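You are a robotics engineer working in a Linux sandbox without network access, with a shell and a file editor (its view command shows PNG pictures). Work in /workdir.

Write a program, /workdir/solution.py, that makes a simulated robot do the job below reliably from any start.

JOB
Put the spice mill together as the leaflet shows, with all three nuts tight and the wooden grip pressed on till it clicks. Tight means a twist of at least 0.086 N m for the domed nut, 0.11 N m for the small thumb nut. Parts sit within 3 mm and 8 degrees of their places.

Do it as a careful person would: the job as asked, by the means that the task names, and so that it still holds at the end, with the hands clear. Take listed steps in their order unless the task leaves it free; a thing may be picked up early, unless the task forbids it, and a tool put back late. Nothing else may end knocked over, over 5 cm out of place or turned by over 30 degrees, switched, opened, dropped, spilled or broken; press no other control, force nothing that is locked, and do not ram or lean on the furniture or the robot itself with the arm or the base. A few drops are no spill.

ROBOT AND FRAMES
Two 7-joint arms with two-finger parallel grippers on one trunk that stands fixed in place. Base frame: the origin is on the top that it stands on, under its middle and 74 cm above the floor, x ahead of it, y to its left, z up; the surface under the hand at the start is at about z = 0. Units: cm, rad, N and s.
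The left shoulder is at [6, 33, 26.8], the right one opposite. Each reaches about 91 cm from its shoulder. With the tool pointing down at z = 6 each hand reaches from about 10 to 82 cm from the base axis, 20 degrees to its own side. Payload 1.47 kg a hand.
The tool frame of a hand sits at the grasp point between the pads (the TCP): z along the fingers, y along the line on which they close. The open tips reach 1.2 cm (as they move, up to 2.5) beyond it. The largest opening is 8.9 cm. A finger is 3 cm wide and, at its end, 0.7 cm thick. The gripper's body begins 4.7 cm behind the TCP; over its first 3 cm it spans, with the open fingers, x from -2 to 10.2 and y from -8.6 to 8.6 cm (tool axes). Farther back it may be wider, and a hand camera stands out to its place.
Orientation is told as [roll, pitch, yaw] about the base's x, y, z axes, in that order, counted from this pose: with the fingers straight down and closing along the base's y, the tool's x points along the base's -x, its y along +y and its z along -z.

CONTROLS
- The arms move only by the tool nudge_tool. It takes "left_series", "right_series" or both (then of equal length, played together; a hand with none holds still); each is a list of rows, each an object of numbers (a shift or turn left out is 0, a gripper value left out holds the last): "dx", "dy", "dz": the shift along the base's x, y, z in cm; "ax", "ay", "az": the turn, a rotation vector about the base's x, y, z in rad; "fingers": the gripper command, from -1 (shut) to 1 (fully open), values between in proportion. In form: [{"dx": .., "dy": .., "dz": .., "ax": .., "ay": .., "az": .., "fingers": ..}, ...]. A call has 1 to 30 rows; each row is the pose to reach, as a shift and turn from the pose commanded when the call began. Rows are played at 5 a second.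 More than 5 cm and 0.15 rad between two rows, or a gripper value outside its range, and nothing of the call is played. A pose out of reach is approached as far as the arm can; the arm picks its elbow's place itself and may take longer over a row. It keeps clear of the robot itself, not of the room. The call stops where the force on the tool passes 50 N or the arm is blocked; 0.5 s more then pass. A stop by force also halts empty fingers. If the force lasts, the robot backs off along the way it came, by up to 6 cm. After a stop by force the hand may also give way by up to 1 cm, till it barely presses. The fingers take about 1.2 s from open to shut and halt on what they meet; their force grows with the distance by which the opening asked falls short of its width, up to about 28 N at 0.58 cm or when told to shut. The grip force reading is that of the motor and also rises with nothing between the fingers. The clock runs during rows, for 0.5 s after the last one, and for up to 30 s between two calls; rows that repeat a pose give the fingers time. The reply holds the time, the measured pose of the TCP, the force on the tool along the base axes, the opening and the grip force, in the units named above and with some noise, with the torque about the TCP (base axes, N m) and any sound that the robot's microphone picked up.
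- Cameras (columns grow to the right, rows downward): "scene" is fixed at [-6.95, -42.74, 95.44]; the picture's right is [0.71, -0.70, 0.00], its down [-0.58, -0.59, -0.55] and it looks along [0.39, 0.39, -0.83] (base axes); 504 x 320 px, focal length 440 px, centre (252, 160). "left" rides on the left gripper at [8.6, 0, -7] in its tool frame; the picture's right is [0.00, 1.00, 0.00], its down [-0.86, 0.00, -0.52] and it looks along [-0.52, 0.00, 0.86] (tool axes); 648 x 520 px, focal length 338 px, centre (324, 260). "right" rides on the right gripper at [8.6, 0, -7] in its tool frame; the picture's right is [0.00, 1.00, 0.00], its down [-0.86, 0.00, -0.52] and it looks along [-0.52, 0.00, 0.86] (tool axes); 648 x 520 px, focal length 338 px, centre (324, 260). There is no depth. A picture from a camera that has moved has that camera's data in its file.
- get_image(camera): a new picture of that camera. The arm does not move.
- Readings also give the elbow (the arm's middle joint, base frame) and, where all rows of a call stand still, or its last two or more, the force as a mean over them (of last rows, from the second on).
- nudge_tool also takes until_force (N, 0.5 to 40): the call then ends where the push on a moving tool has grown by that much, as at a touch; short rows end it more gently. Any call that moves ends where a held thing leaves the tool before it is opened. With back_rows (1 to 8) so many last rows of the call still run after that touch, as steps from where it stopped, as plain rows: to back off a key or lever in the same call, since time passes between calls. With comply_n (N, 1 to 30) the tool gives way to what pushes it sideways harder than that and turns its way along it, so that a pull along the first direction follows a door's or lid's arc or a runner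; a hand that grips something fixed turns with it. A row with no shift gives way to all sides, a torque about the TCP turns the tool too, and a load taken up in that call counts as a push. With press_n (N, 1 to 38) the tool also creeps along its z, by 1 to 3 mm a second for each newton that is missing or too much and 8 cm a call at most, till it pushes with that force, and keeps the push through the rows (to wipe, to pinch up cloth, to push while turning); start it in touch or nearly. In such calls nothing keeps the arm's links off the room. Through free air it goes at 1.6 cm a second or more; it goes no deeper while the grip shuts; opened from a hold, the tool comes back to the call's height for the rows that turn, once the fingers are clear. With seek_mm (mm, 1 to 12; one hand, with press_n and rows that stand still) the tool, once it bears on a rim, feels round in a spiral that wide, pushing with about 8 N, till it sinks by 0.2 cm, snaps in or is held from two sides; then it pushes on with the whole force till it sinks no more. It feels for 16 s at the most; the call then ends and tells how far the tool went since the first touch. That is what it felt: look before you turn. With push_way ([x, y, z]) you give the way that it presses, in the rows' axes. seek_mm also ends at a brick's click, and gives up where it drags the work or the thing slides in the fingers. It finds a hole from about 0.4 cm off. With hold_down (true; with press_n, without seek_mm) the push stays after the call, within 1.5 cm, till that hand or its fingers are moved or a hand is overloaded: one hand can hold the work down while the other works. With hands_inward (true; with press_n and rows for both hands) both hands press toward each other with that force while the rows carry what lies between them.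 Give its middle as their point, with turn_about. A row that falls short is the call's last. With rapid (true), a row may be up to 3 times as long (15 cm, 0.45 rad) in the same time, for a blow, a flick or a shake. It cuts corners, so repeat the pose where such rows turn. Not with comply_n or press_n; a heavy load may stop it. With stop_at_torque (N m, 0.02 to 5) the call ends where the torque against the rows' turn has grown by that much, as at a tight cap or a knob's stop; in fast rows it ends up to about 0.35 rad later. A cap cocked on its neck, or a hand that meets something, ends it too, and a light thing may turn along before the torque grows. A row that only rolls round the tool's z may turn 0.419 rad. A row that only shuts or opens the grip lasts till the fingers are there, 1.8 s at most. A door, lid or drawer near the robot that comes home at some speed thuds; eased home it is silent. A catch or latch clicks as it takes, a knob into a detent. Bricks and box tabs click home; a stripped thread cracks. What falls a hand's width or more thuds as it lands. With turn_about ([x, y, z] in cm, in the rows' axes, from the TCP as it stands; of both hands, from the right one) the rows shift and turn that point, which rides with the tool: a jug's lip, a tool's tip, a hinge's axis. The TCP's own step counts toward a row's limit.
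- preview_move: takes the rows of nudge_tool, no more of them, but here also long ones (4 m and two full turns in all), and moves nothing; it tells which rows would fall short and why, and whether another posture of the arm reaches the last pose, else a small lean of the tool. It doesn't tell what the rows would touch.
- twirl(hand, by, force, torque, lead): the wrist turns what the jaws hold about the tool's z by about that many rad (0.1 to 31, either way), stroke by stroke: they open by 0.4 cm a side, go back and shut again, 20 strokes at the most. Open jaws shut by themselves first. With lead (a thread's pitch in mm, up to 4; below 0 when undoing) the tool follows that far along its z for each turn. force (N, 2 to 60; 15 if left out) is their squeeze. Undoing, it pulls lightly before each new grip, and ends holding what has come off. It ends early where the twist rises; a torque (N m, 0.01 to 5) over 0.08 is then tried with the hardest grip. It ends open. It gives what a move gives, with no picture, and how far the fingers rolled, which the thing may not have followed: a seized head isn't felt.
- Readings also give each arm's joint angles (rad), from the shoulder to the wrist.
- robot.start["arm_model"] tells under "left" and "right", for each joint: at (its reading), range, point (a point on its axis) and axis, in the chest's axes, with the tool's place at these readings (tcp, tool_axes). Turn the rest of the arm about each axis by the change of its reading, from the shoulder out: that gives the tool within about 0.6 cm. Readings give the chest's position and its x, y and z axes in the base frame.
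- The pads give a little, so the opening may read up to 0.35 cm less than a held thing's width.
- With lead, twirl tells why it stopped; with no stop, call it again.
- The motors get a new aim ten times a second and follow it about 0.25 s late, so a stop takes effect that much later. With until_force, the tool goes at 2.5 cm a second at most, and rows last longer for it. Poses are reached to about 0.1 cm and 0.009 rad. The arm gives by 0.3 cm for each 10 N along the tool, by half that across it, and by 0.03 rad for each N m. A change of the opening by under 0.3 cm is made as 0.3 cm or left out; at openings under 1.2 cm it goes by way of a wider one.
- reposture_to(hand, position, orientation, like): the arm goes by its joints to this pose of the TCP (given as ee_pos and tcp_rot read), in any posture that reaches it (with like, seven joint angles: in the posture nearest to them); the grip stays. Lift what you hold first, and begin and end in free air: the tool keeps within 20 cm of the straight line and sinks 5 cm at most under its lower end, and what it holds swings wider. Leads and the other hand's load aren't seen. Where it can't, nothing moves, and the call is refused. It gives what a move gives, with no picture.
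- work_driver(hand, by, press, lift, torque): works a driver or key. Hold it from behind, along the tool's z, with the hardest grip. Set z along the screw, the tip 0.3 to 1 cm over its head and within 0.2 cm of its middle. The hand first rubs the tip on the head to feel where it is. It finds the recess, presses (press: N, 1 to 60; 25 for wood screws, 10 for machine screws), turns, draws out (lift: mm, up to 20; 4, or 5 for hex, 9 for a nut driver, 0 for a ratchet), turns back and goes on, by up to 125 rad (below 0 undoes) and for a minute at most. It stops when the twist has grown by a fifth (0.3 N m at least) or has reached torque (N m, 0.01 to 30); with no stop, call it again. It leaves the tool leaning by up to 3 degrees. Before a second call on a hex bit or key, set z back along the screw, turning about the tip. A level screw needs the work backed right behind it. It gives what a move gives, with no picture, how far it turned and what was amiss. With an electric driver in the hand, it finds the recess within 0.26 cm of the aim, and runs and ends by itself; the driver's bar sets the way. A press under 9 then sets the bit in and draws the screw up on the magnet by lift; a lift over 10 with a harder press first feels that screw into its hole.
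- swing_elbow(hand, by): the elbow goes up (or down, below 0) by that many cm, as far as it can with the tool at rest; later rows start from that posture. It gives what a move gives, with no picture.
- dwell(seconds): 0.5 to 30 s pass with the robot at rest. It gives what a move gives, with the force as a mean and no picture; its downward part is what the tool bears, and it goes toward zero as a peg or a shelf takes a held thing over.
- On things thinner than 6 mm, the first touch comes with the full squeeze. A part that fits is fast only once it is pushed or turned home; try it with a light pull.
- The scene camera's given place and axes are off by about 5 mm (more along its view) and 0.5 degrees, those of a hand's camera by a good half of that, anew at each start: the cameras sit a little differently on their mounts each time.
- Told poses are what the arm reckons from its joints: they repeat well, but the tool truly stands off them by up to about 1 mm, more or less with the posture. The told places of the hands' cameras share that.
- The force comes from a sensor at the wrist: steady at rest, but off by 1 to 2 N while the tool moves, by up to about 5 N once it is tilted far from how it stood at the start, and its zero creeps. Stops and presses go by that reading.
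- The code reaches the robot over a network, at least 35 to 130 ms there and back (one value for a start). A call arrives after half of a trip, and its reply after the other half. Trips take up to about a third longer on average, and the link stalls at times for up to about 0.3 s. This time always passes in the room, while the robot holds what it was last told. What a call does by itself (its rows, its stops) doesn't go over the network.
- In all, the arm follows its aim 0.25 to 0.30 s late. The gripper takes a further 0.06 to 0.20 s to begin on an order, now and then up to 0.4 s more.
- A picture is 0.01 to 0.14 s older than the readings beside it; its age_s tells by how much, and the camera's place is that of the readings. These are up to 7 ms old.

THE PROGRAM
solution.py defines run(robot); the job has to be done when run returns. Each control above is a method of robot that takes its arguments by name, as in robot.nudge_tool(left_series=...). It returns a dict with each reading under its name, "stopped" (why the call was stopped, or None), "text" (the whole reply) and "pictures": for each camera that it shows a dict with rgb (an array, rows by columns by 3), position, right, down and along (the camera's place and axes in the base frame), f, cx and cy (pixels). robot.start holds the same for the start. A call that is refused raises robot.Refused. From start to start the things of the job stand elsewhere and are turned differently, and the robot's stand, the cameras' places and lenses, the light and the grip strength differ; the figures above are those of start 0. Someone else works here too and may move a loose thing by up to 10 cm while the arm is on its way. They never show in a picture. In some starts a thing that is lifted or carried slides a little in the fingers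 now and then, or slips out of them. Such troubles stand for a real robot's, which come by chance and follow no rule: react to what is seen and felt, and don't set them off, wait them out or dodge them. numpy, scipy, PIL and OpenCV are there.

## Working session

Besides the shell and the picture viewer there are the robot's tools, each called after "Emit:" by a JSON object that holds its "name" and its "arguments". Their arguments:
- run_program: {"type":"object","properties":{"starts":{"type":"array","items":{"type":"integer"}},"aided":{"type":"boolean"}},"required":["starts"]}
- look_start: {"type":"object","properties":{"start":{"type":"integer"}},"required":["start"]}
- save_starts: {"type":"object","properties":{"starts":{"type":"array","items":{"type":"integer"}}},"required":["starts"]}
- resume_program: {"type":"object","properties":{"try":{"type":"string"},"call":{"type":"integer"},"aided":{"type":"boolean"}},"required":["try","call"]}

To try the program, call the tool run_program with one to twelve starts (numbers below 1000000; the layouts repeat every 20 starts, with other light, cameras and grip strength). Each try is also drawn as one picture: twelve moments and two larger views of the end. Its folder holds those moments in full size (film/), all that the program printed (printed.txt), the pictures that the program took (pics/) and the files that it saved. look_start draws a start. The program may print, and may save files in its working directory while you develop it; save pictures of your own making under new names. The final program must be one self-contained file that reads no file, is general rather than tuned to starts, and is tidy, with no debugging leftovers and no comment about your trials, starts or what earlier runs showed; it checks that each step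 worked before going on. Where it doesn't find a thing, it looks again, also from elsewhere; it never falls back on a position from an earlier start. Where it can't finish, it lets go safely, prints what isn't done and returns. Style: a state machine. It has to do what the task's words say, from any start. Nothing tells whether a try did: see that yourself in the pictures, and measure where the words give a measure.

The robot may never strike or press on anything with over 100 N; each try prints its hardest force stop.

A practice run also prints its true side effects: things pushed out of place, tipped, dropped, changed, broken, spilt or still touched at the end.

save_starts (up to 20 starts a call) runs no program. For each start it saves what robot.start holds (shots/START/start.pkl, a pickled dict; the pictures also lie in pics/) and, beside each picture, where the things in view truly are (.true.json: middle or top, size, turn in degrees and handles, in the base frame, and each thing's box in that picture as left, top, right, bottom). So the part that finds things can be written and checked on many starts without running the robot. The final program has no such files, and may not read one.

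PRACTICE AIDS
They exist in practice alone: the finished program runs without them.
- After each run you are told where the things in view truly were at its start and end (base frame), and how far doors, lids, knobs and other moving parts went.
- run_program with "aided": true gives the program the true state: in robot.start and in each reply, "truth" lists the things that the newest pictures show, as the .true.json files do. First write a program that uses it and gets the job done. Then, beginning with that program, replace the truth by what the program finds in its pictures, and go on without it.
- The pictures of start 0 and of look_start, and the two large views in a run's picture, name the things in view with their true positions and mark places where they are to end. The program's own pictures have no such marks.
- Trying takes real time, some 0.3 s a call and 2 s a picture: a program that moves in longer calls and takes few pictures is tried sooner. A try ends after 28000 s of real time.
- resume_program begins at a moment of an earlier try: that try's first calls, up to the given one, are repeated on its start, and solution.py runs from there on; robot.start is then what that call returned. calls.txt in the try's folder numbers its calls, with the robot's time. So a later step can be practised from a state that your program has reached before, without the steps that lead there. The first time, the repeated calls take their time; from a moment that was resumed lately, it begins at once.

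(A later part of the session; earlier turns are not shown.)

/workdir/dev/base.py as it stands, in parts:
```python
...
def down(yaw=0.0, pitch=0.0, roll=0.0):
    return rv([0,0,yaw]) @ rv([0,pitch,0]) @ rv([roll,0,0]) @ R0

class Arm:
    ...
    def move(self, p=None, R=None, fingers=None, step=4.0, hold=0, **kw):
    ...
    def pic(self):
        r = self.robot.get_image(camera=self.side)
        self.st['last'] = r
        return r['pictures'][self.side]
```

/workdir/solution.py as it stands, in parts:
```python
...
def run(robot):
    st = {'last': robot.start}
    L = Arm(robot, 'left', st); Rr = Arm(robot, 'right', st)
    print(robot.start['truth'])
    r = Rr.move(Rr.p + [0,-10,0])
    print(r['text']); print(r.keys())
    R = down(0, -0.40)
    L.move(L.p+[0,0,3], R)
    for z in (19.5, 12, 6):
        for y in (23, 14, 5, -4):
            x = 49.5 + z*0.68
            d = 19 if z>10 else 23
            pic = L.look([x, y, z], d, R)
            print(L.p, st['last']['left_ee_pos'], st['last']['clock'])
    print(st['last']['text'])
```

Emit:
{"name": "run_program", "arguments": {"starts": [0], "aided": true}}

```text
start 0: the program crashed; ended at 6 s after 4 calls; force stops 0; side effects: none; picture: runs/003_start0/film.png
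truly, at the start (base frame, cm): spice mill box middle [38.5, 3.7, 4.8], turned -88.0 degrees; spice drawer middle [25.6, 20.5, 2.4], turned -90.0 degrees; mill spindle middle [41.5, 19.3, 7.4], turned -90.0 degrees; cone burr middle [43.4, 24.7, 1.8], turned 61.0 degrees; ring burr middle [43.9, 38.1, 1.6], turned 84.0 degrees; red hopper middle [28.0, 32.0, 3.3], turned 0.0 degrees; hopper cover middle [33.4, -34.5, 1.9], turned 5.0 degrees; spacer collar middle [27.6, -20.4, 1.3], turned 171.0 degrees; iron crank middle [45.0, -28.3, 2.0], turned -2.0 degrees; crank washer middle [22.5, -15.0, 2.0], turned -90.0 degrees; small thumb nut middle [22.5, -25.8, 1.8], turned -90.0 degrees; small thumb nut middle [26.2, -29.9, 1.8], turned 74.0 degrees; domed nut middle [47.4, -16.2, 1.6], turned -80.0 degrees; wooden crank grip middle [44.2, -35.5, 1.3], turned -98.0 degrees; spice mill leaflet middle [58.4, 9.3, 13.3], turned -91.0 degrees; burr board middle [32.5, 26.5, 1.9], turned -90.0 degrees
truly, at the end (base frame, cm): spice mill box middle [38.5, 3.7, 4.8], turned -88.0 degrees; spice drawer middle [25.6, 20.5, 2.4], turned -90.0 degrees; mill spindle middle [41.5, 19.3, 7.4], turned -90.0 degrees; cone burr middle [43.4, 24.7, 1.8], turned 61.0 degrees; ring burr middle [43.9, 38.1, 1.6], turned 84.0 degrees; red hopper middle [28.0, 32.0, 3.3], turned 0.0 degrees; hopper cover middle [33.4, -34.5, 1.9], turned 5.0 degrees; spacer collar middle [27.6, -20.4, 1.3], turned 171.0 degrees; iron crank middle [45.0, -28.3, 2.0], turned -2.0 degrees; crank washer middle [22.5, -15.0, 2.0], turned -90.0 degrees; small thumb nut middle [22.5, -25.8, 1.8], turned -90.0 degrees; small thumb nut middle [26.2, -29.9, 1.8], turned 74.0 degrees; domed nut middle [47.4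, -16.2, 1.6], turned -80.0 degrees; wooden crank grip middle [44.2, -35.5, 1.3], turned -98.0 degrees; spice mill leaflet middle [58.4, 9.3, 13.3], turned -91.0 degrees; yellow napkin middle [59.1, 47.2, 2.1], its own corners [[64.1, 57.1, 0.6], [58.9, 49.1, 0.1], [58.2, 37.3, 0.1], [59.7, 49.0, 6.4]], 17% lying open
2.3, 0.3], 'yaw': -90.0, 'tilt': 0, 'foot_top_z': [1.8, 2.1]}, {'name': 'small thumb nut', 'centre': [22.5, -25.8, 1.8], 'size': [2.2, 2.2, 2.0], 'yaw': -90.0, 'tilt': 0, 'foot_top_z': [0.8, 2.8]}, {'name': 'small thumb nut', 'centre': [26.2, -29.9, 1.8], 'size': [2.2, 2.2, 2.0], 'yaw': 74.0, 'tilt': 0, 'foot_top_z': [0.8, 2.8]}, {'name': 'domed nut', 'centre': [47.4, -16.2, 1.6], 'size': [2.6, 2.6, 2.2], 'yaw': -80.0, 'tilt': 32, 'foot_top_z': [-0.2, 3.4]}, {'name': 'wooden crank grip', 'centre': [44.2, -35.5, 1.3], 'size': [2.6, 2.6, 3.5], 'yaw': -98.0, 'tilt': 88, 'foot_top_z': [-0.6, 3.2]}, {'name': 'spice mill leaflet', 'centre': [58.4, 9.3, 13.3], 'size': [42.0, 19.3, 26.5], 'yaw': -91.0, 'tilt': 0, 'foot_top_z': [0.0, 26.5]}, {'name': 'burr board', 'centre': [32.5, 26.5, 1.9], 'size': [22.0, 28.0, 3.8], 'yaw': -90.0, 'tilt': 0, 'foot_top_z': [0.0, 3.8]}]
clock: 1.4
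left_ee_pos: [37.38, 11.66, 30.29]
left_tcp_rot: [-0.003, -0.002, -0.002]
left_ft_force: [-0.2, -0.1, 0.0]
left_ft_torque: [0.01, -0.03, 0.0]
left_grip_width: 8.87
left_gripper_force: 0.1
left_joint angles: [1.049, -0.37, -0.382, 2.166, -0.138, 1.321, -2.419]
left_elbow: [4.71, 39.21, 55.9]
right_ee_pos: [37.98, -36.54, 33.17]
right_tcp_rot: [0.002, 0.0, -0.002]
right_ft_force: [0.1, 0.0, 0.2]
right_ft_torque: [-0.01, 0.01, 0.01]
right_grip_width: 8.87
right_gripper_force: 0.0
right_joint angles: [1.143, -0.92, -0.771, 2.189, -0.592, 1.684, -2.606]
right_elbow: [0.6, -53.71, 47.52]
right joints allow a turn about the tool's z of: [6.283, -1.222]
chest position: [0.01, -0.0, 26.79]
chest axes: [[1.0, -0.0001, 0.0], [0.0001, 1.0, 0.0], [0.0, 0.0, 1.0]]
dict_keys(['stopped', 'text', 'clock', 'left_ee_pos', 'left_tcp_rot', 'left_ft_force', 'left_ft_torque', 'left_grip_width', 'left_gripper_force', 'left_joint angles', 'left_elbow', 'right_ee_pos', 'right_tcp_rot', 'right_ft_force', 'right_ft_torque', 'right_grip_width', 'right_gripper_force', 'right_joint angles', 'right_elbow', "right joints allow a turn about the tool's z of", 'chest position', 'chest axes', 'truth', 'pictures'])
Traceback (most recent call last):
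  File "solution.py", line 72, in run
    print(L.p, st['last']['left_ee_pos'], st['last']['clock'])
               ~~~~~~~~~~^^^^^^^^^^^^^^^
KeyError: 'left_ee_pos'
```

```bash
cd /workdir; python3 - <<'EOF'
for f in ['dev/base.py','solution.py']:
    s=open(f).read()
    s=s.replace("""camera=self.side)
        self.st['last'] = r
""","""camera=self.side)
""").replace("    print(robot.start['truth'])\n","").replace("    print(r['text']); print(r.keys())\n","")
    open(f,'w').write(s)
EOF
```

```text
(no output)
```

Emit:
{"name": "run_program", "arguments": {"starts": [0], "aided": true}}

```text
start 0: the program ran to its end; ended at 27 s after 26 calls; force stops 0; side effects: none; picture: runs/004_start0/film.png
truly, at the start (base frame, cm): spice mill box middle [38.5, 3.7, 4.8], turned -88.0 degrees; spice drawer middle [25.6, 20.5, 2.4], turned -90.0 degrees; mill spindle middle [41.5, 19.3, 7.4], turned -90.0 degrees; cone burr middle [43.4, 24.7, 1.8], turned 61.0 degrees; ring burr middle [43.9, 38.1, 1.6], turned 84.0 degrees; red hopper middle [28.0, 32.0, 3.3], turned 0.0 degrees; hopper cover middle [33.4, -34.5, 1.9], turned 5.0 degrees; spacer collar middle [27.6, -20.4, 1.3], turned 171.0 degrees; iron crank middle [45.0, -28.3, 2.0], turned -2.0 degrees; crank washer middle [22.5, -15.0, 2.0], turned -90.0 degrees; small thumb nut middle [22.5, -25.8, 1.8], turned -90.0 degrees; small thumb nut middle [26.2, -29.9, 1.8], turned 74.0 degrees; domed nut middle [47.4, -16.2, 1.6], turned -80.0 degrees; wooden crank grip middle [44.2, -35.5, 1.3], turned -98.0 degrees; spice mill leaflet middle [58.4, 9.3, 13.3], turned -91.0 degrees; burr board middle [32.5, 26.5, 1.9], turned -90.0 degrees
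truly, at the end (base frame, cm): spice mill box middle [38.5, 3.7, 4.8], turned -88.0 degrees; spice drawer middle [25.6, 20.5, 2.4], turned -90.0 degrees; mill spindle middle [41.5, 19.3, 7.4], turned -90.0 degrees; cone burr middle [43.4, 24.7, 1.8], turned 61.0 degrees; ring burr middle [43.9, 38.1, 1.6], turned 84.0 degrees; red hopper middle [28.0, 32.0, 3.3], turned 0.0 degrees; hopper cover middle [33.4, -34.5, 1.9], turned 5.0 degrees; spacer collar middle [27.6, -20.4, 1.3], turned 171.0 degrees; iron crank middle [45.0, -28.3, 2.0], turned -2.0 degrees; crank washer middle [22.5, -15.0, 2.0], turned -90.0 degrees; small thumb nut middle [22.5, -25.8, 1.8], turned -90.0 degrees; small thumb nut middle [26.2, -29.9, 1.8], turned 74.0 degrees; domed nut middle [47.4, -16.2, 1.6], turned -80.0 degrees; wooden crank grip middle [44.2, -35.5, 1.3], turned -98.0 degrees; spice mill leaflet middle [58.4, 9.3, 13.3], turned -91.0 degrees; crank board middle [32.5, -22.5, 1.3], turned -90.0 degrees
[58.01586967 23.         27.53155131] [57.97, 22.95, 27.54] 6.1
[58.01586967 14.         27.53155131] [58.0, 14.06, 27.6] 8.2
[58.01586967  5.         27.53155131] [58.03, 4.99, 27.59] 9.5
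[58.01586967 -4.         27.53155131] [58.1, -3.96, 27.57] 10.8
[52.91586967 23.         20.03155131] [52.92, 22.97, 20.04] 13.9
[52.91586967 14.         20.03155131] [52.9, 14.03, 20.06] 16.0
[52.91586967  5.         20.03155131] [52.93, 5.05, 20.02] 17.3
[52.91586967 -4.         20.03155131] [52.92, -3.92, 20.03] 18.6
[45.59562056 23.         16.3747051 ] [45.61, 22.95, 16.41] 21.7
[45.59562056 14.         16.3747051 ] [45.61, 14.07, 16.37] 23.9
[45.59562056  5.         16.3747051 ] [45.6, 5.05, 16.31] 25.2
[45.59562056 -4.         16.3747051 ] [45.65, -3.96, 16.41] 26.4
clock: 26.4
left_ee_pos: [45.65, -3.96, 16.41]
left_tcp_rot: [-0.003, -0.4, 0.0]
left_ft_force: [-0.8, 0.2, 0.2]
left_ft_torque: [-0.02, -0.1, 0.0]
left_grip_width: 8.87
left_gripper_force: 0.1
left_joint angles: [1.175, 0.166, -0.36, 2.143, -0.414, 0.604, -2.0]
left_elbow: [11.4, 24.8, 54.9]
right_ee_pos: [38.04, -36.37, 33.15]
right_tcp_rot: [0.0, 0.0, 0.0]
right_ft_force: [0.2, 0.0, 0.4]
right_ft_torque: [0.0, 0.03, 0.0]
right_grip_width: 8.87
right_gripper_force: 0.1
right_joint angles: [1.157, -0.925, -0.773, 2.189, -0.597, 1.689, -2.595]
right_elbow: [0.89, -53.81, 47.41]
left joints allow a turn about the tool's z of: [1.047, -5.934]
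chest position: [0.01, -0.0, 26.79]
chest axes: [[1.0, 0.0, 0.0], [0.0, 1.0, 0.0], [0.0, 0.0, 1.0]]
```

```bash
cd /workdir; ls -R runs/004_start0 | head -80; cat runs/004_start0/calls.txt | head; python3 -c "
import cv2,numpy as np,glob,json
fs=sorted(glob.glob('runs/004_start0/pics/*left.png'))
print(fs)
fs=fs[-12:]
ims=[cv2.imread(f)[::-1,::-1] for f in fs]
cv2.imwrite('m1.png',np.vstack([np.hstack(ims[i*4:i*4+4]) for i in range(3)]))
"
```

```text
runs/004_start0:
calls.txt
film
film.png
pics
printed.txt
solution.py

runs/004_start0/film:
00_0s.png
01_0s.png
02_6s.png
03_6s.png
04_6s.png
05_14s.png
06_14s.png
07_22s.png
08_22s.png
09_22s.png
10_27s.png
11_27s.png

runs/004_start0/pics:
000_left.json
000_left.png
000_right.json
000_right.png
000_scene.json
000_scene.png
005_left.json
005_left.png
007_left.json
007_left.png
009_left.json
009_left.png
011_left.json
011_left.png
014_left.json
014_left.png
016_left.json
016_left.png
018_left.json
018_left.png
020_left.json
020_left.png
023_left.json
023_left.png
025_left.json
025_left.png
027_left.json
027_left.png
029_left.json
029_left.png
1 2.0 s nudge_tool
2 3.3 s nudge_tool
3 6.1 s nudge_tool
4 6.2 s get_image
5 8.2 s nudge_tool
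6 8.3 s get_image
7 9.5 s nudge_tool
8 9.6 s get_image
9 10.8 s nudge_tool
10 10.9 s get_image
['runs/004_start0/pics/000_left.png', 'runs/004_start0/pics/005_left.png', 'runs/004_start0/pics/007_left.png', 'runs/004_start0/pics/009_left.png', 'runs/004_start0/pics/011_left.png', 'runs/004_start0/pics/014_left.png', 'runs/004_start0/pics/016_left.png', 'runs/004_start0/pics/018_left.png', 'runs/004_start0/pics/020_left.png', 'runs/004_start0/pics/023_left.png', 'runs/004_start0/pics/025_left.png', 'runs/004_start0/pics/027_left.png', 'runs/004_start0/pics/029_left.png']
```

View /workdir/m1.png

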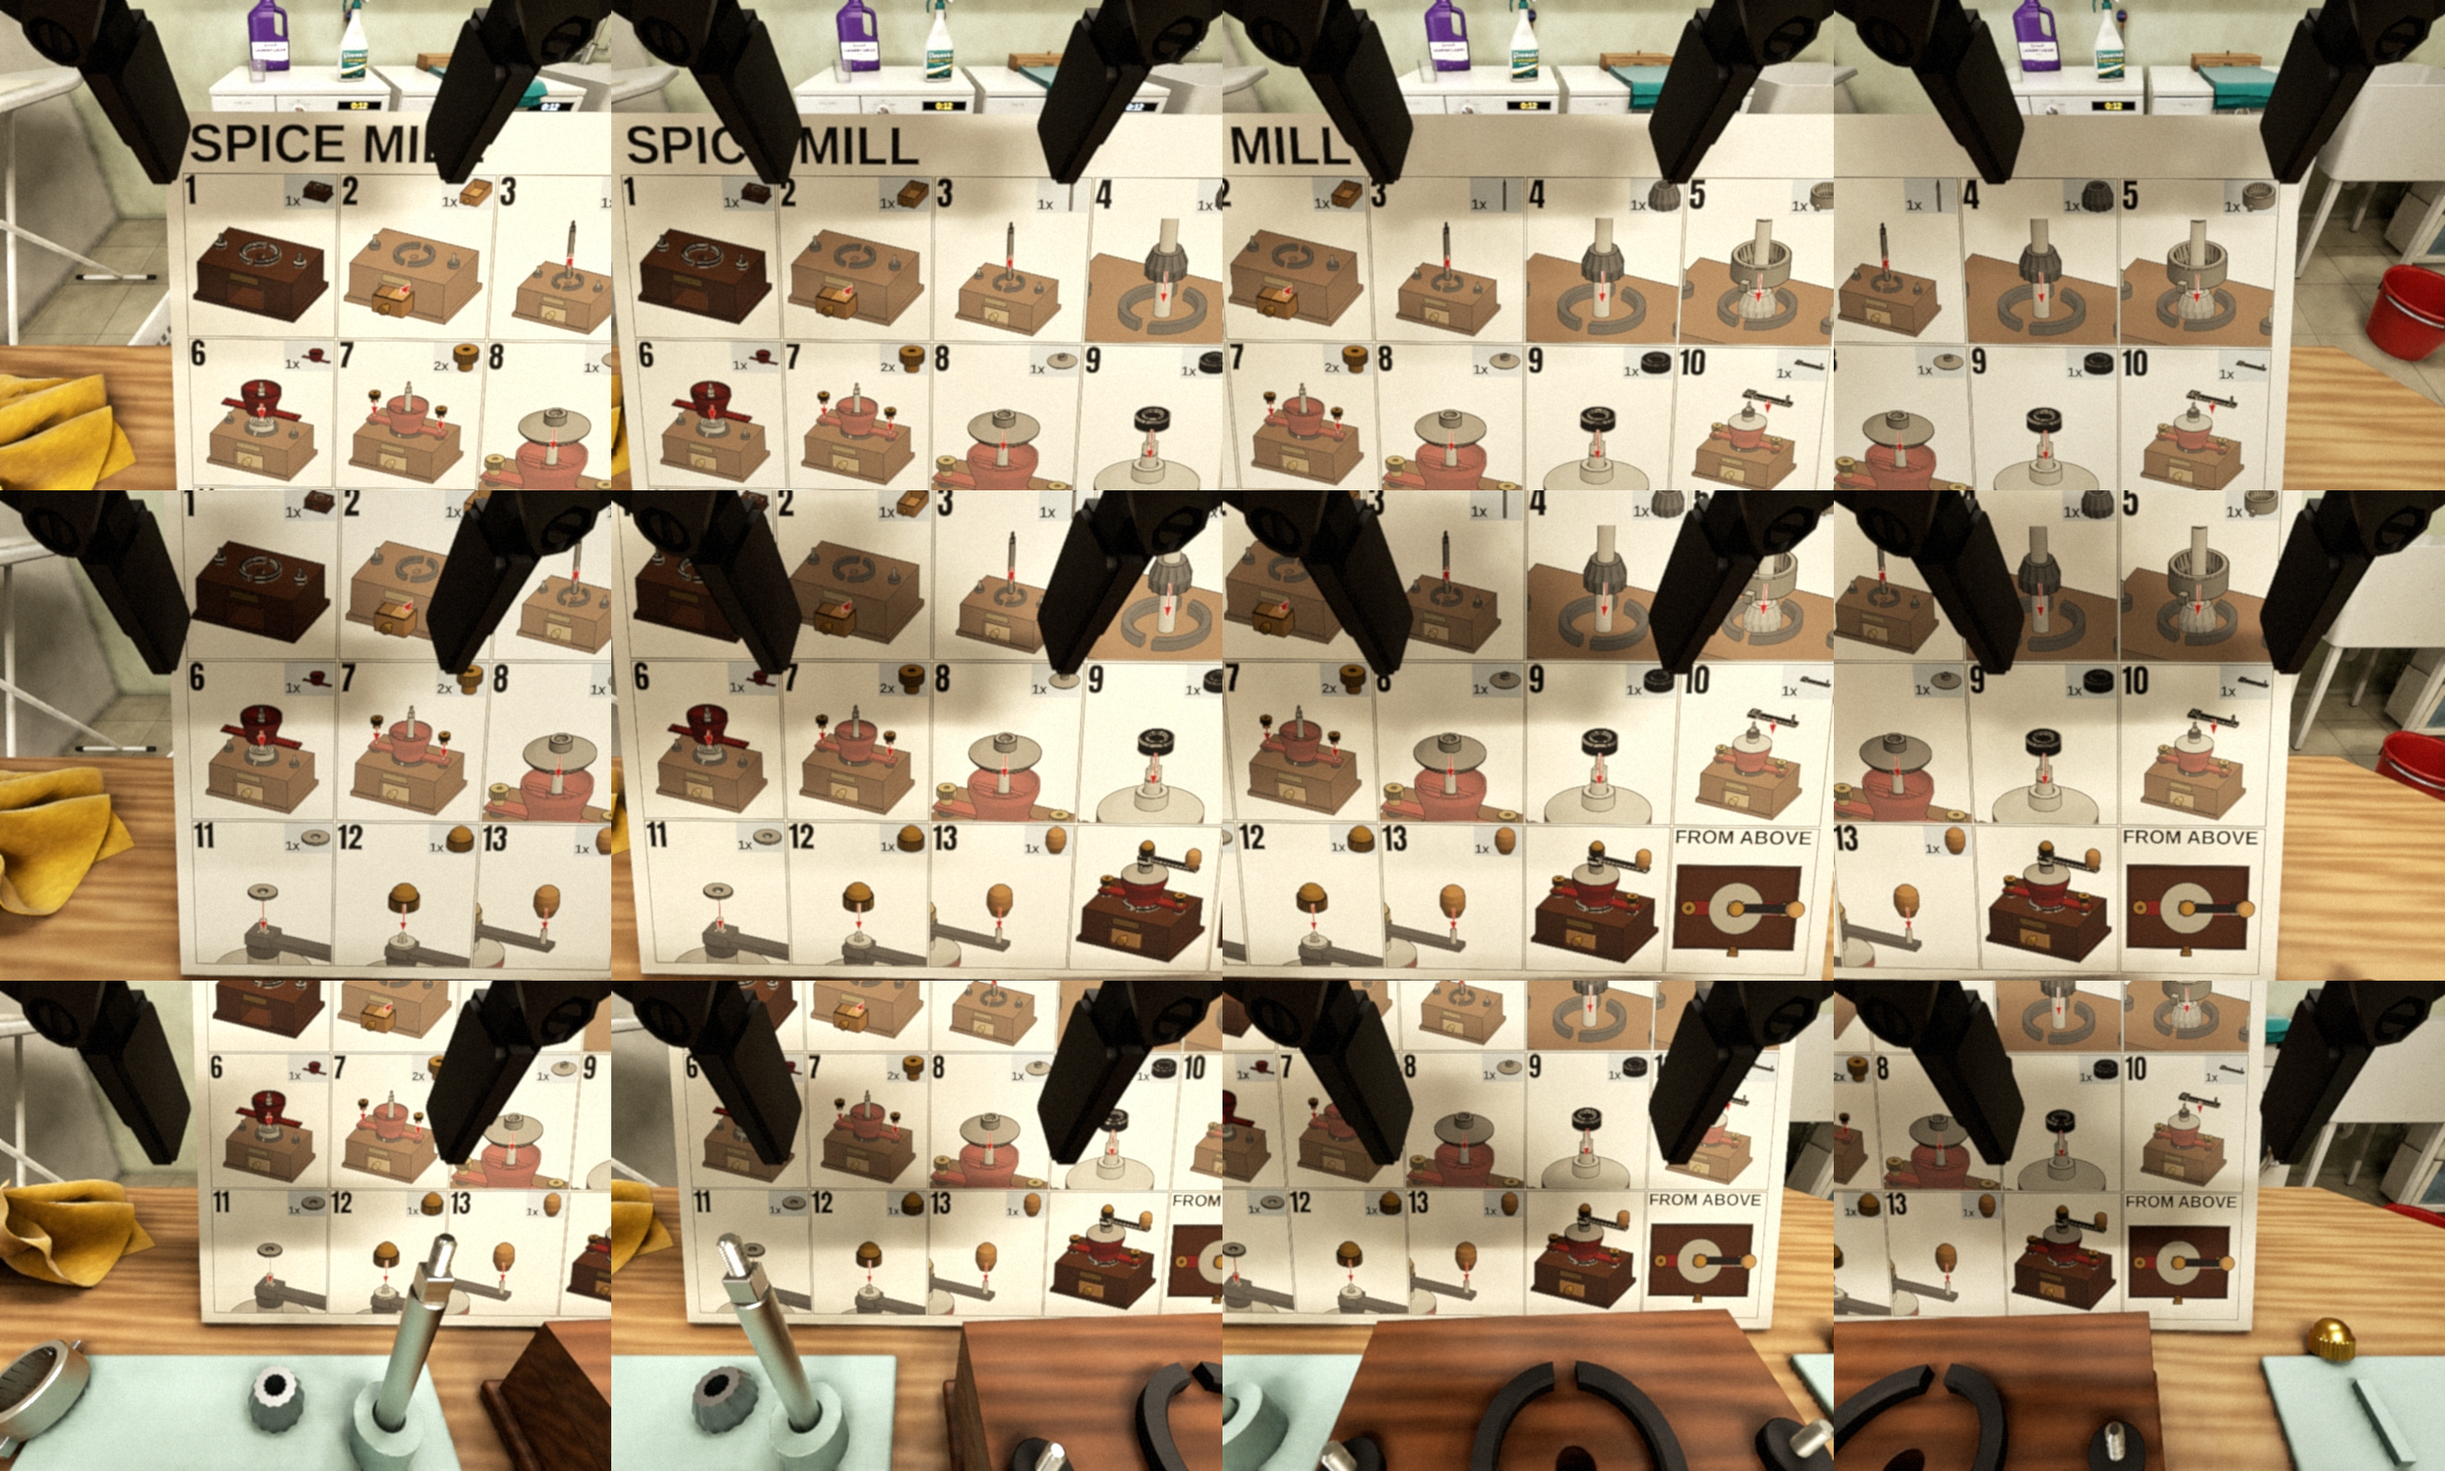

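```bash
cd /workdir; cat dev/base.py > solution.py; cat >> solution.py <<'EOF'

def run(robot):
    st = {'last': robot.start}
    L = Arm(robot, 'left', st); Rr = Arm(robot, 'right', st)
    Rr.move(Rr.p + [0,-10,0])
    V = down(0, 0.545)
    def look(A, t, d, R):
        A.look(t, d, R); print(t, A.p.round(1), st['last'][A.side+'_ee_pos'], st['last']['stopped'])
    look(L, [38.5,3.7,8], 19, V)
    look(L, [38.5,3.7,8], 22, down(0,0))
    look(L, [33,3.7,5], 24, down(0,-0.45))
    look(L, [25.6,20.5,3], 22, V)
    look(L, [25.6,20.5,3], 22, down(0,0))
    look(L, [28,32,4], 22, V)
    look(L, [28,32,4], 20, down(0,0))
    look(L, [43.9,38.1,2], 17, V)
    look(L, [43.9,38.1,2], 19, down(0,0))
    look(L, [43.4,26,2], 20, V)
    look(L, [41.5,19.3,14], 15, V)
    look(L, [41.5,19.3,12], 19, down(0,0))
    L.move([35,25,30], down())
    for t,d in [([22.5,-15,2],15),([27.6,-20.4,1.5],15),([24,-28,2],16),([33.4,-34.5,2],17),([45,-28.3,2],17),([44.2,-35.5,1.3],15),([47.4,-16.2,1.6],16)]:
        look(Rr, t, d, V)
        look(Rr, t, 18, down(0,-0.1))
EOF
```

```text
(no output)
```

Emit:
{"name": "run_program", "arguments": {"starts": [0], "aided": true}}

```text
start 0: the program ran to its end; ended at 48 s after 54 calls; force stops 0; side effects: none; picture: runs/005_start0/film.png
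truly, at the start (base frame, cm): spice mill box middle [38.5, 3.7, 4.8], turned -88.0 degrees; spice drawer middle [25.6, 20.5, 2.4], turned -90.0 degrees; mill spindle middle [41.5, 19.3, 7.4], turned -90.0 degrees; cone burr middle [43.4, 24.7, 1.8], turned 61.0 degrees; ring burr middle [43.9, 38.1, 1.6], turned 84.0 degrees; red hopper middle [28.0, 32.0, 3.3], turned 0.0 degrees; hopper cover middle [33.4, -34.5, 1.9], turned 5.0 degrees; spacer collar middle [27.6, -20.4, 1.3], turned 171.0 degrees; iron crank middle [45.0, -28.3, 2.0], turned -2.0 degrees; crank washer middle [22.5, -15.0, 2.0], turned -90.0 degrees; small thumb nut middle [22.5, -25.8, 1.8], turned -90.0 degrees; small thumb nut middle [26.2, -29.9, 1.8], turned 74.0 degrees; domed nut middle [47.4, -16.2, 1.6], turned -80.0 degrees; wooden crank grip middle [44.2, -35.5, 1.3], turned -98.0 degrees; spice mill leaflet middle [58.4, 9.3, 13.3], turned -91.0 degrees; burr board middle [32.5, 26.5, 1.9], turned -90.0 degrees
truly, at the end (base frame, cm): spice mill box middle [38.5, 3.7, 4.8], turned -88.0 degrees; spice drawer middle [25.6, 20.5, 2.4], turned -90.0 degrees; mill spindle middle [41.5, 19.3, 7.4], turned -90.0 degrees; cone burr middle [43.4, 24.7, 1.8], turned 61.0 degrees; ring burr middle [43.9, 38.1, 1.6], turned 84.0 degrees; red hopper middle [28.0, 32.0, 3.3], turned 0.0 degrees; spacer collar middle [27.6, -20.4, 1.3], turned 171.0 degrees; iron crank middle [45.0, -28.3, 2.0], turned -2.0 degrees; crank washer middle [22.5, -15.0, 2.0], turned -90.0 degrees; small thumb nut middle [22.5, -25.8, 1.8], turned -90.0 degrees; domed nut middle [47.4, -16.2, 1.6], turned -80.0 degrees; crank board middle [32.5, -22.5, 1.3], turned -90.0 degrees; burr board middle [32.5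, 26.5, 1.9], turned -90.0 degrees; spice mill leaflet middle [59.3, 11.0, 13.3], turned -90.0 degrees; yellow napkin middle [59.1, 47.2, 2.1], its own corners [[64.1, 57.1, 0.6], [58.9, 49.1, 0.1], [58.2, 37.3, 0.1], [59.7, 49.0, 6.4]], 17% lying open
[38.5, 3.7, 8] [42.2  3.7 16.5] [42.23, 3.66, 16.46] None
[38.5, 3.7, 8] [35.7  3.7 19.8] [35.59, 3.73, 19.77] None
[33, 3.7, 5] [23.7  3.7 15.5] [23.67, 3.78, 15.5] None
[25.6, 20.5, 3] [29.3 20.5 14.5] [29.3, 20.54, 14.58] None
[25.6, 20.5, 3] [22.8 20.5 14.8] [22.78, 20.52, 14.8] None
[28, 32, 4] [31.7 32.  15.5] [31.76, 32.08, 15.54] None
[28, 32, 4] [26.2 32.  14.1] [26.22, 32.05, 14.07] None
[43.9, 38.1, 2] [47.6 38.1  8.6] [47.68, 38.12, 8.52] None
[43.9, 38.1, 2] [42.7 38.1 11.2] [42.61, 38.07, 11.29] None
[43.4, 26, 2] [47.1 26.  11.5] [47.07, 26.05, 11.52] None
[41.5, 19.3, 14] [45.2 19.3 18.6] [45.26, 19.34, 18.61] None
[41.5, 19.3, 12] [40.3 19.3 21.2] [40.24, 19.36, 21.19] None
[22.5, -15, 2] [ 26.2 -15.    6.6] [26.2, -15.01, 6.54] None
[22.5, -15, 2] [ 20.9 -15.   10.3] [21.02, -14.98, 10.25] None
[27.6, -20.4, 1.5] [ 31.3 -20.4   6.1] [31.47, -20.4, 6.06] None
[27.6, -20.4, 1.5] [ 26.  -20.4   9.8] [26.1, -20.4, 9.81] None
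[24, -28, 2] [ 27.7 -28.    7.6] [27.77, -28.05, 7.5] None
[24, -28, 2] [ 22.4 -28.   10.3] [22.92, -27.95, 10.01] None
[33.4, -34.5, 2] [ 37.1 -34.5   8.6] [37.73, -34.5, 8.24] None
[33.4, -34.5, 2] [ 31.8 -34.5  10.3] [32.29, -34.48, 9.96] None
[45, -28.3, 2] [ 48.7 -28.3   8.6] [49.26, -28.27, 8.25] None
[45, -28.3, 2] [ 43.4 -28.3  10.3] [43.96, -28.29, 9.97] None
[44.2, -35.5, 1.3] [ 47.9 -35.5   5.9] [48.44, -35.48, 5.63] None
[44.2, -35.5, 1.3] [ 42.6 -35.5   9.6] [43.1, -35.42, 9.31] None
[47.4, -16.2, 1.6] [ 51.1 -16.2   7.2] [51.64, -16.17, 6.86] None
[47.4, -16.2, 1.6] [ 45.8 -16.2   9.9] [46.37, -16.2, 9.55] None
```

```bash
cd /workdir; cat > dev/mont.py <<'EOF'
import cv2,numpy as np,sys
def mont(ims,cols,out,labels=None):
    h=max(i.shape[0] for i in ims); w=max(i.shape[1] for i in ims)
    rows=(len(ims)+cols-1)//cols
    M=np.zeros((rows*h,cols*w,3),np.uint8)
    for k,i in enumerate(ims):
        y,x=(k//cols)*h,(k%cols)*w
        M[y:y+i.shape[0],x:x+i.shape[1]]=i
        if labels: cv2.putText(M,str(labels[k]),(x+3,y+14),0,0.5,(0,255,255),1)
    cv2.imwrite(out,M)
EOF
python3 -c "
import sys; sys.path.insert(0,'dev')
from mont import *
import glob
fs=sorted(glob.glob('runs/005_start0/pics/*left.png'))[1:]
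ims=[cv2.imread(f)[::-1,::-1] for f in fs]
mont(ims[:6],3,'m1.png',[f[-12:] for f in fs[:6]])
def cz(i,r=110,s=2.2): return cv2.resize(i[260-r:260+r,324-r:324+r],None,fx=s,fy=s,interpolation=cv2.INTER_CUBIC)
mont([cz(i) for i in ims[6:]],3,'m2.png',[f[-12:] for f in fs[6:]])
fs=sorted(glob.glob('runs/005_start0/pics/*right.png'))[1:]
ims=[cv2.imread(f)[::-1,::-1] for f in fs]
mont([cz(i,120,1.6) for i in ims],5,'m3.png',[f[-13:] for f in fs])
"
```

```text
(no output)
```

View /workdir/m1.png

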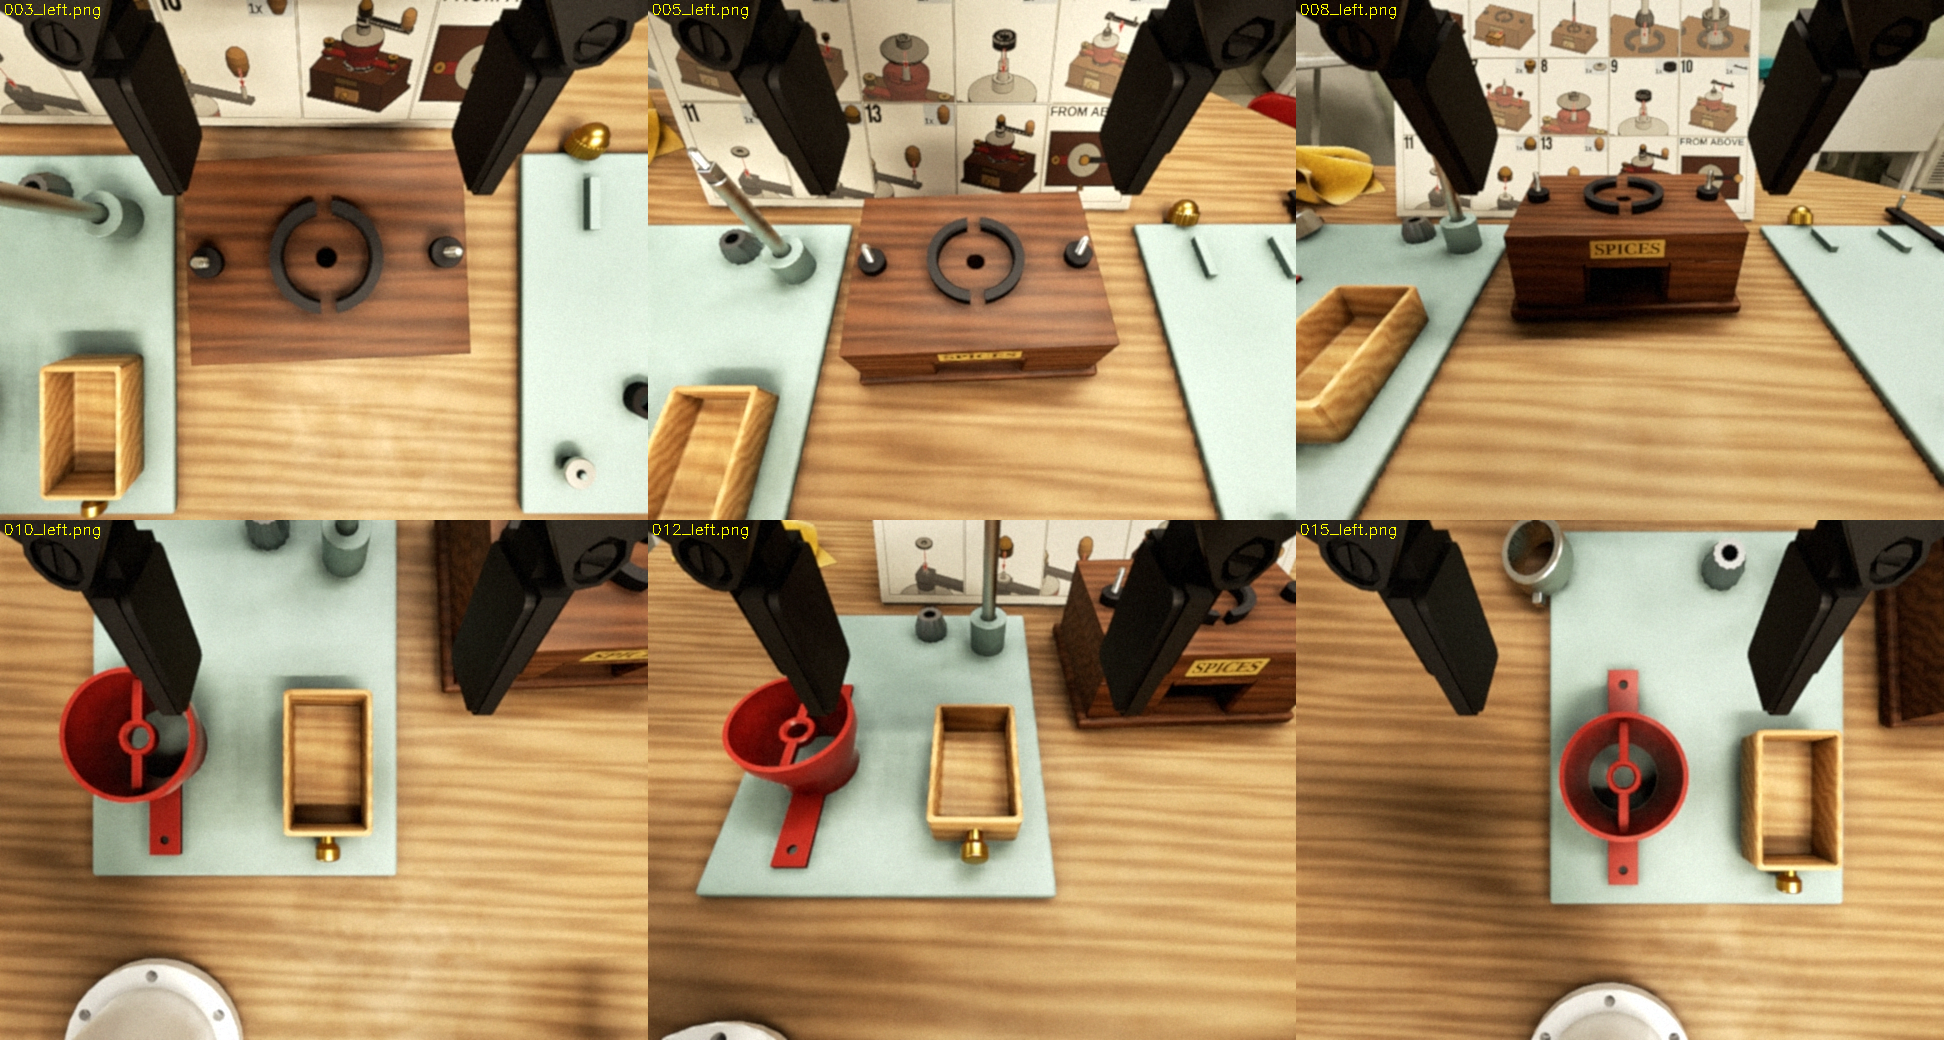

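View /workdir/m2.png

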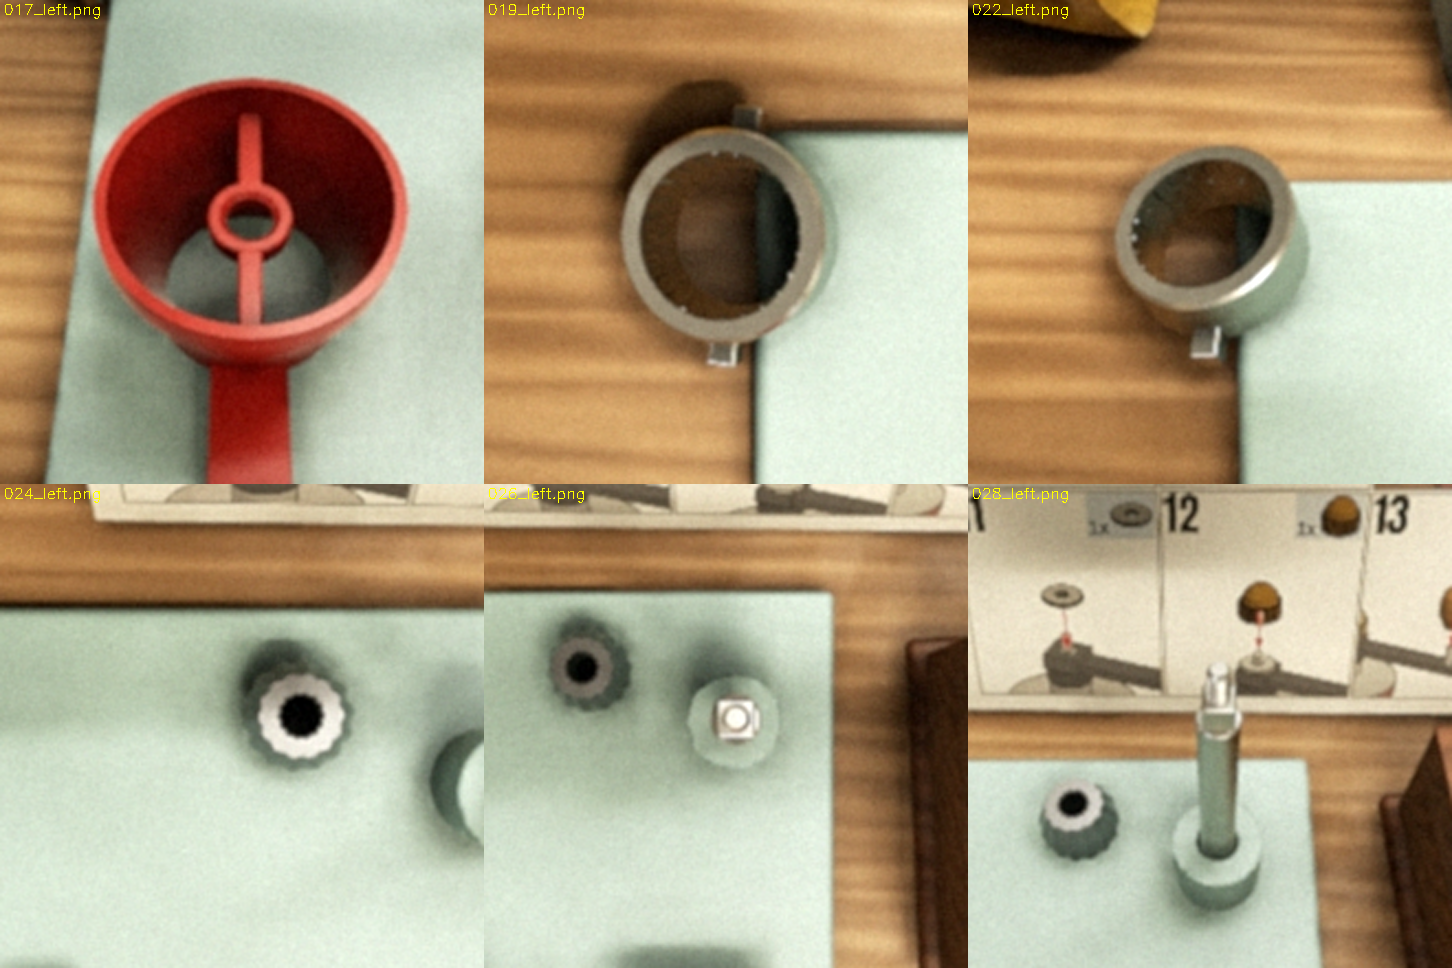

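View /workdir/m3.png

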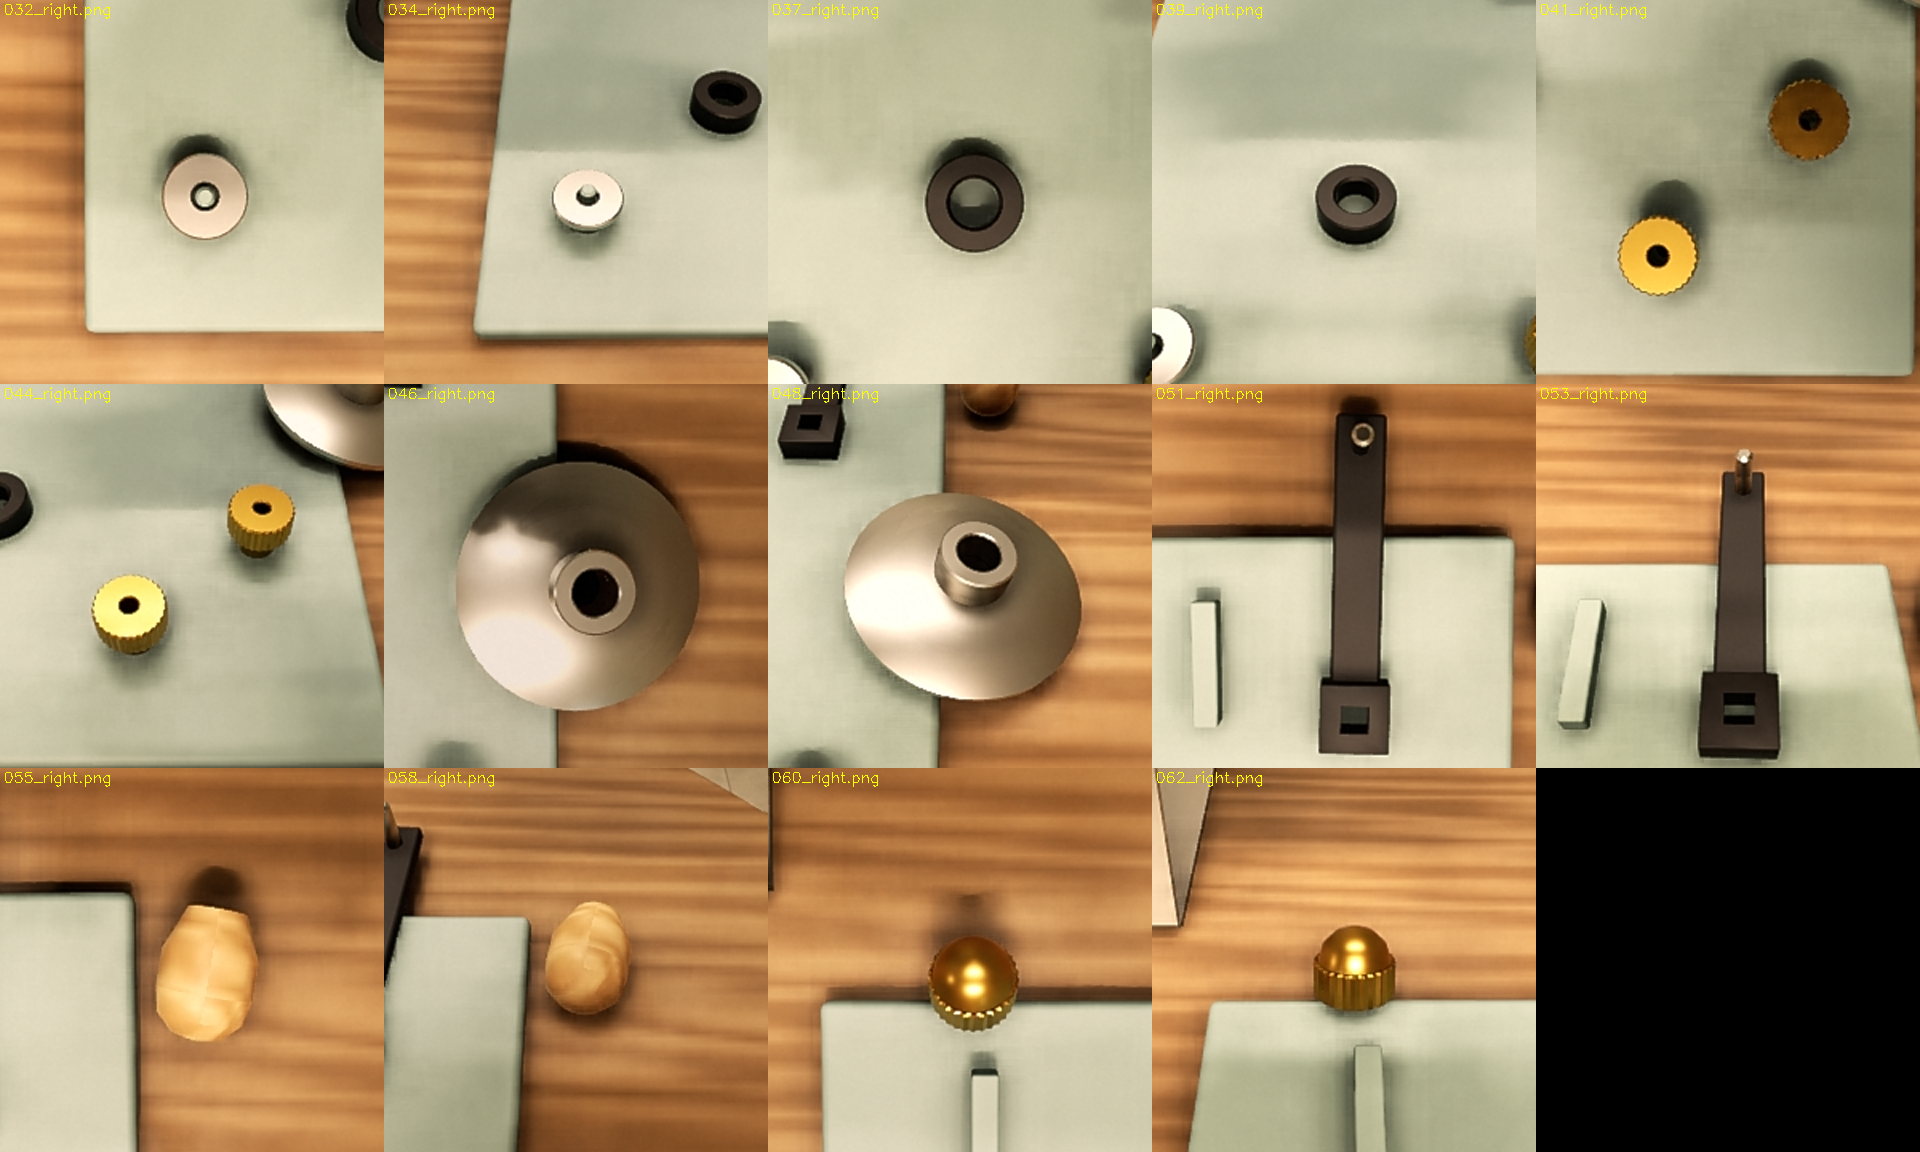

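```bash
cd /workdir; python3 -c "
import sys; sys.path.insert(0,'dev')
from mont import *
ims=[cv2.imread(f'shots/{s}/pics/000_right.png')[::-1,::-1] for s in (1,2,5,9,11,12,14,16,17)]
mont(ims,3,'m1.png',(1,2,5,9,11,12,14,16,17))
"
```

```text
(no output)
```

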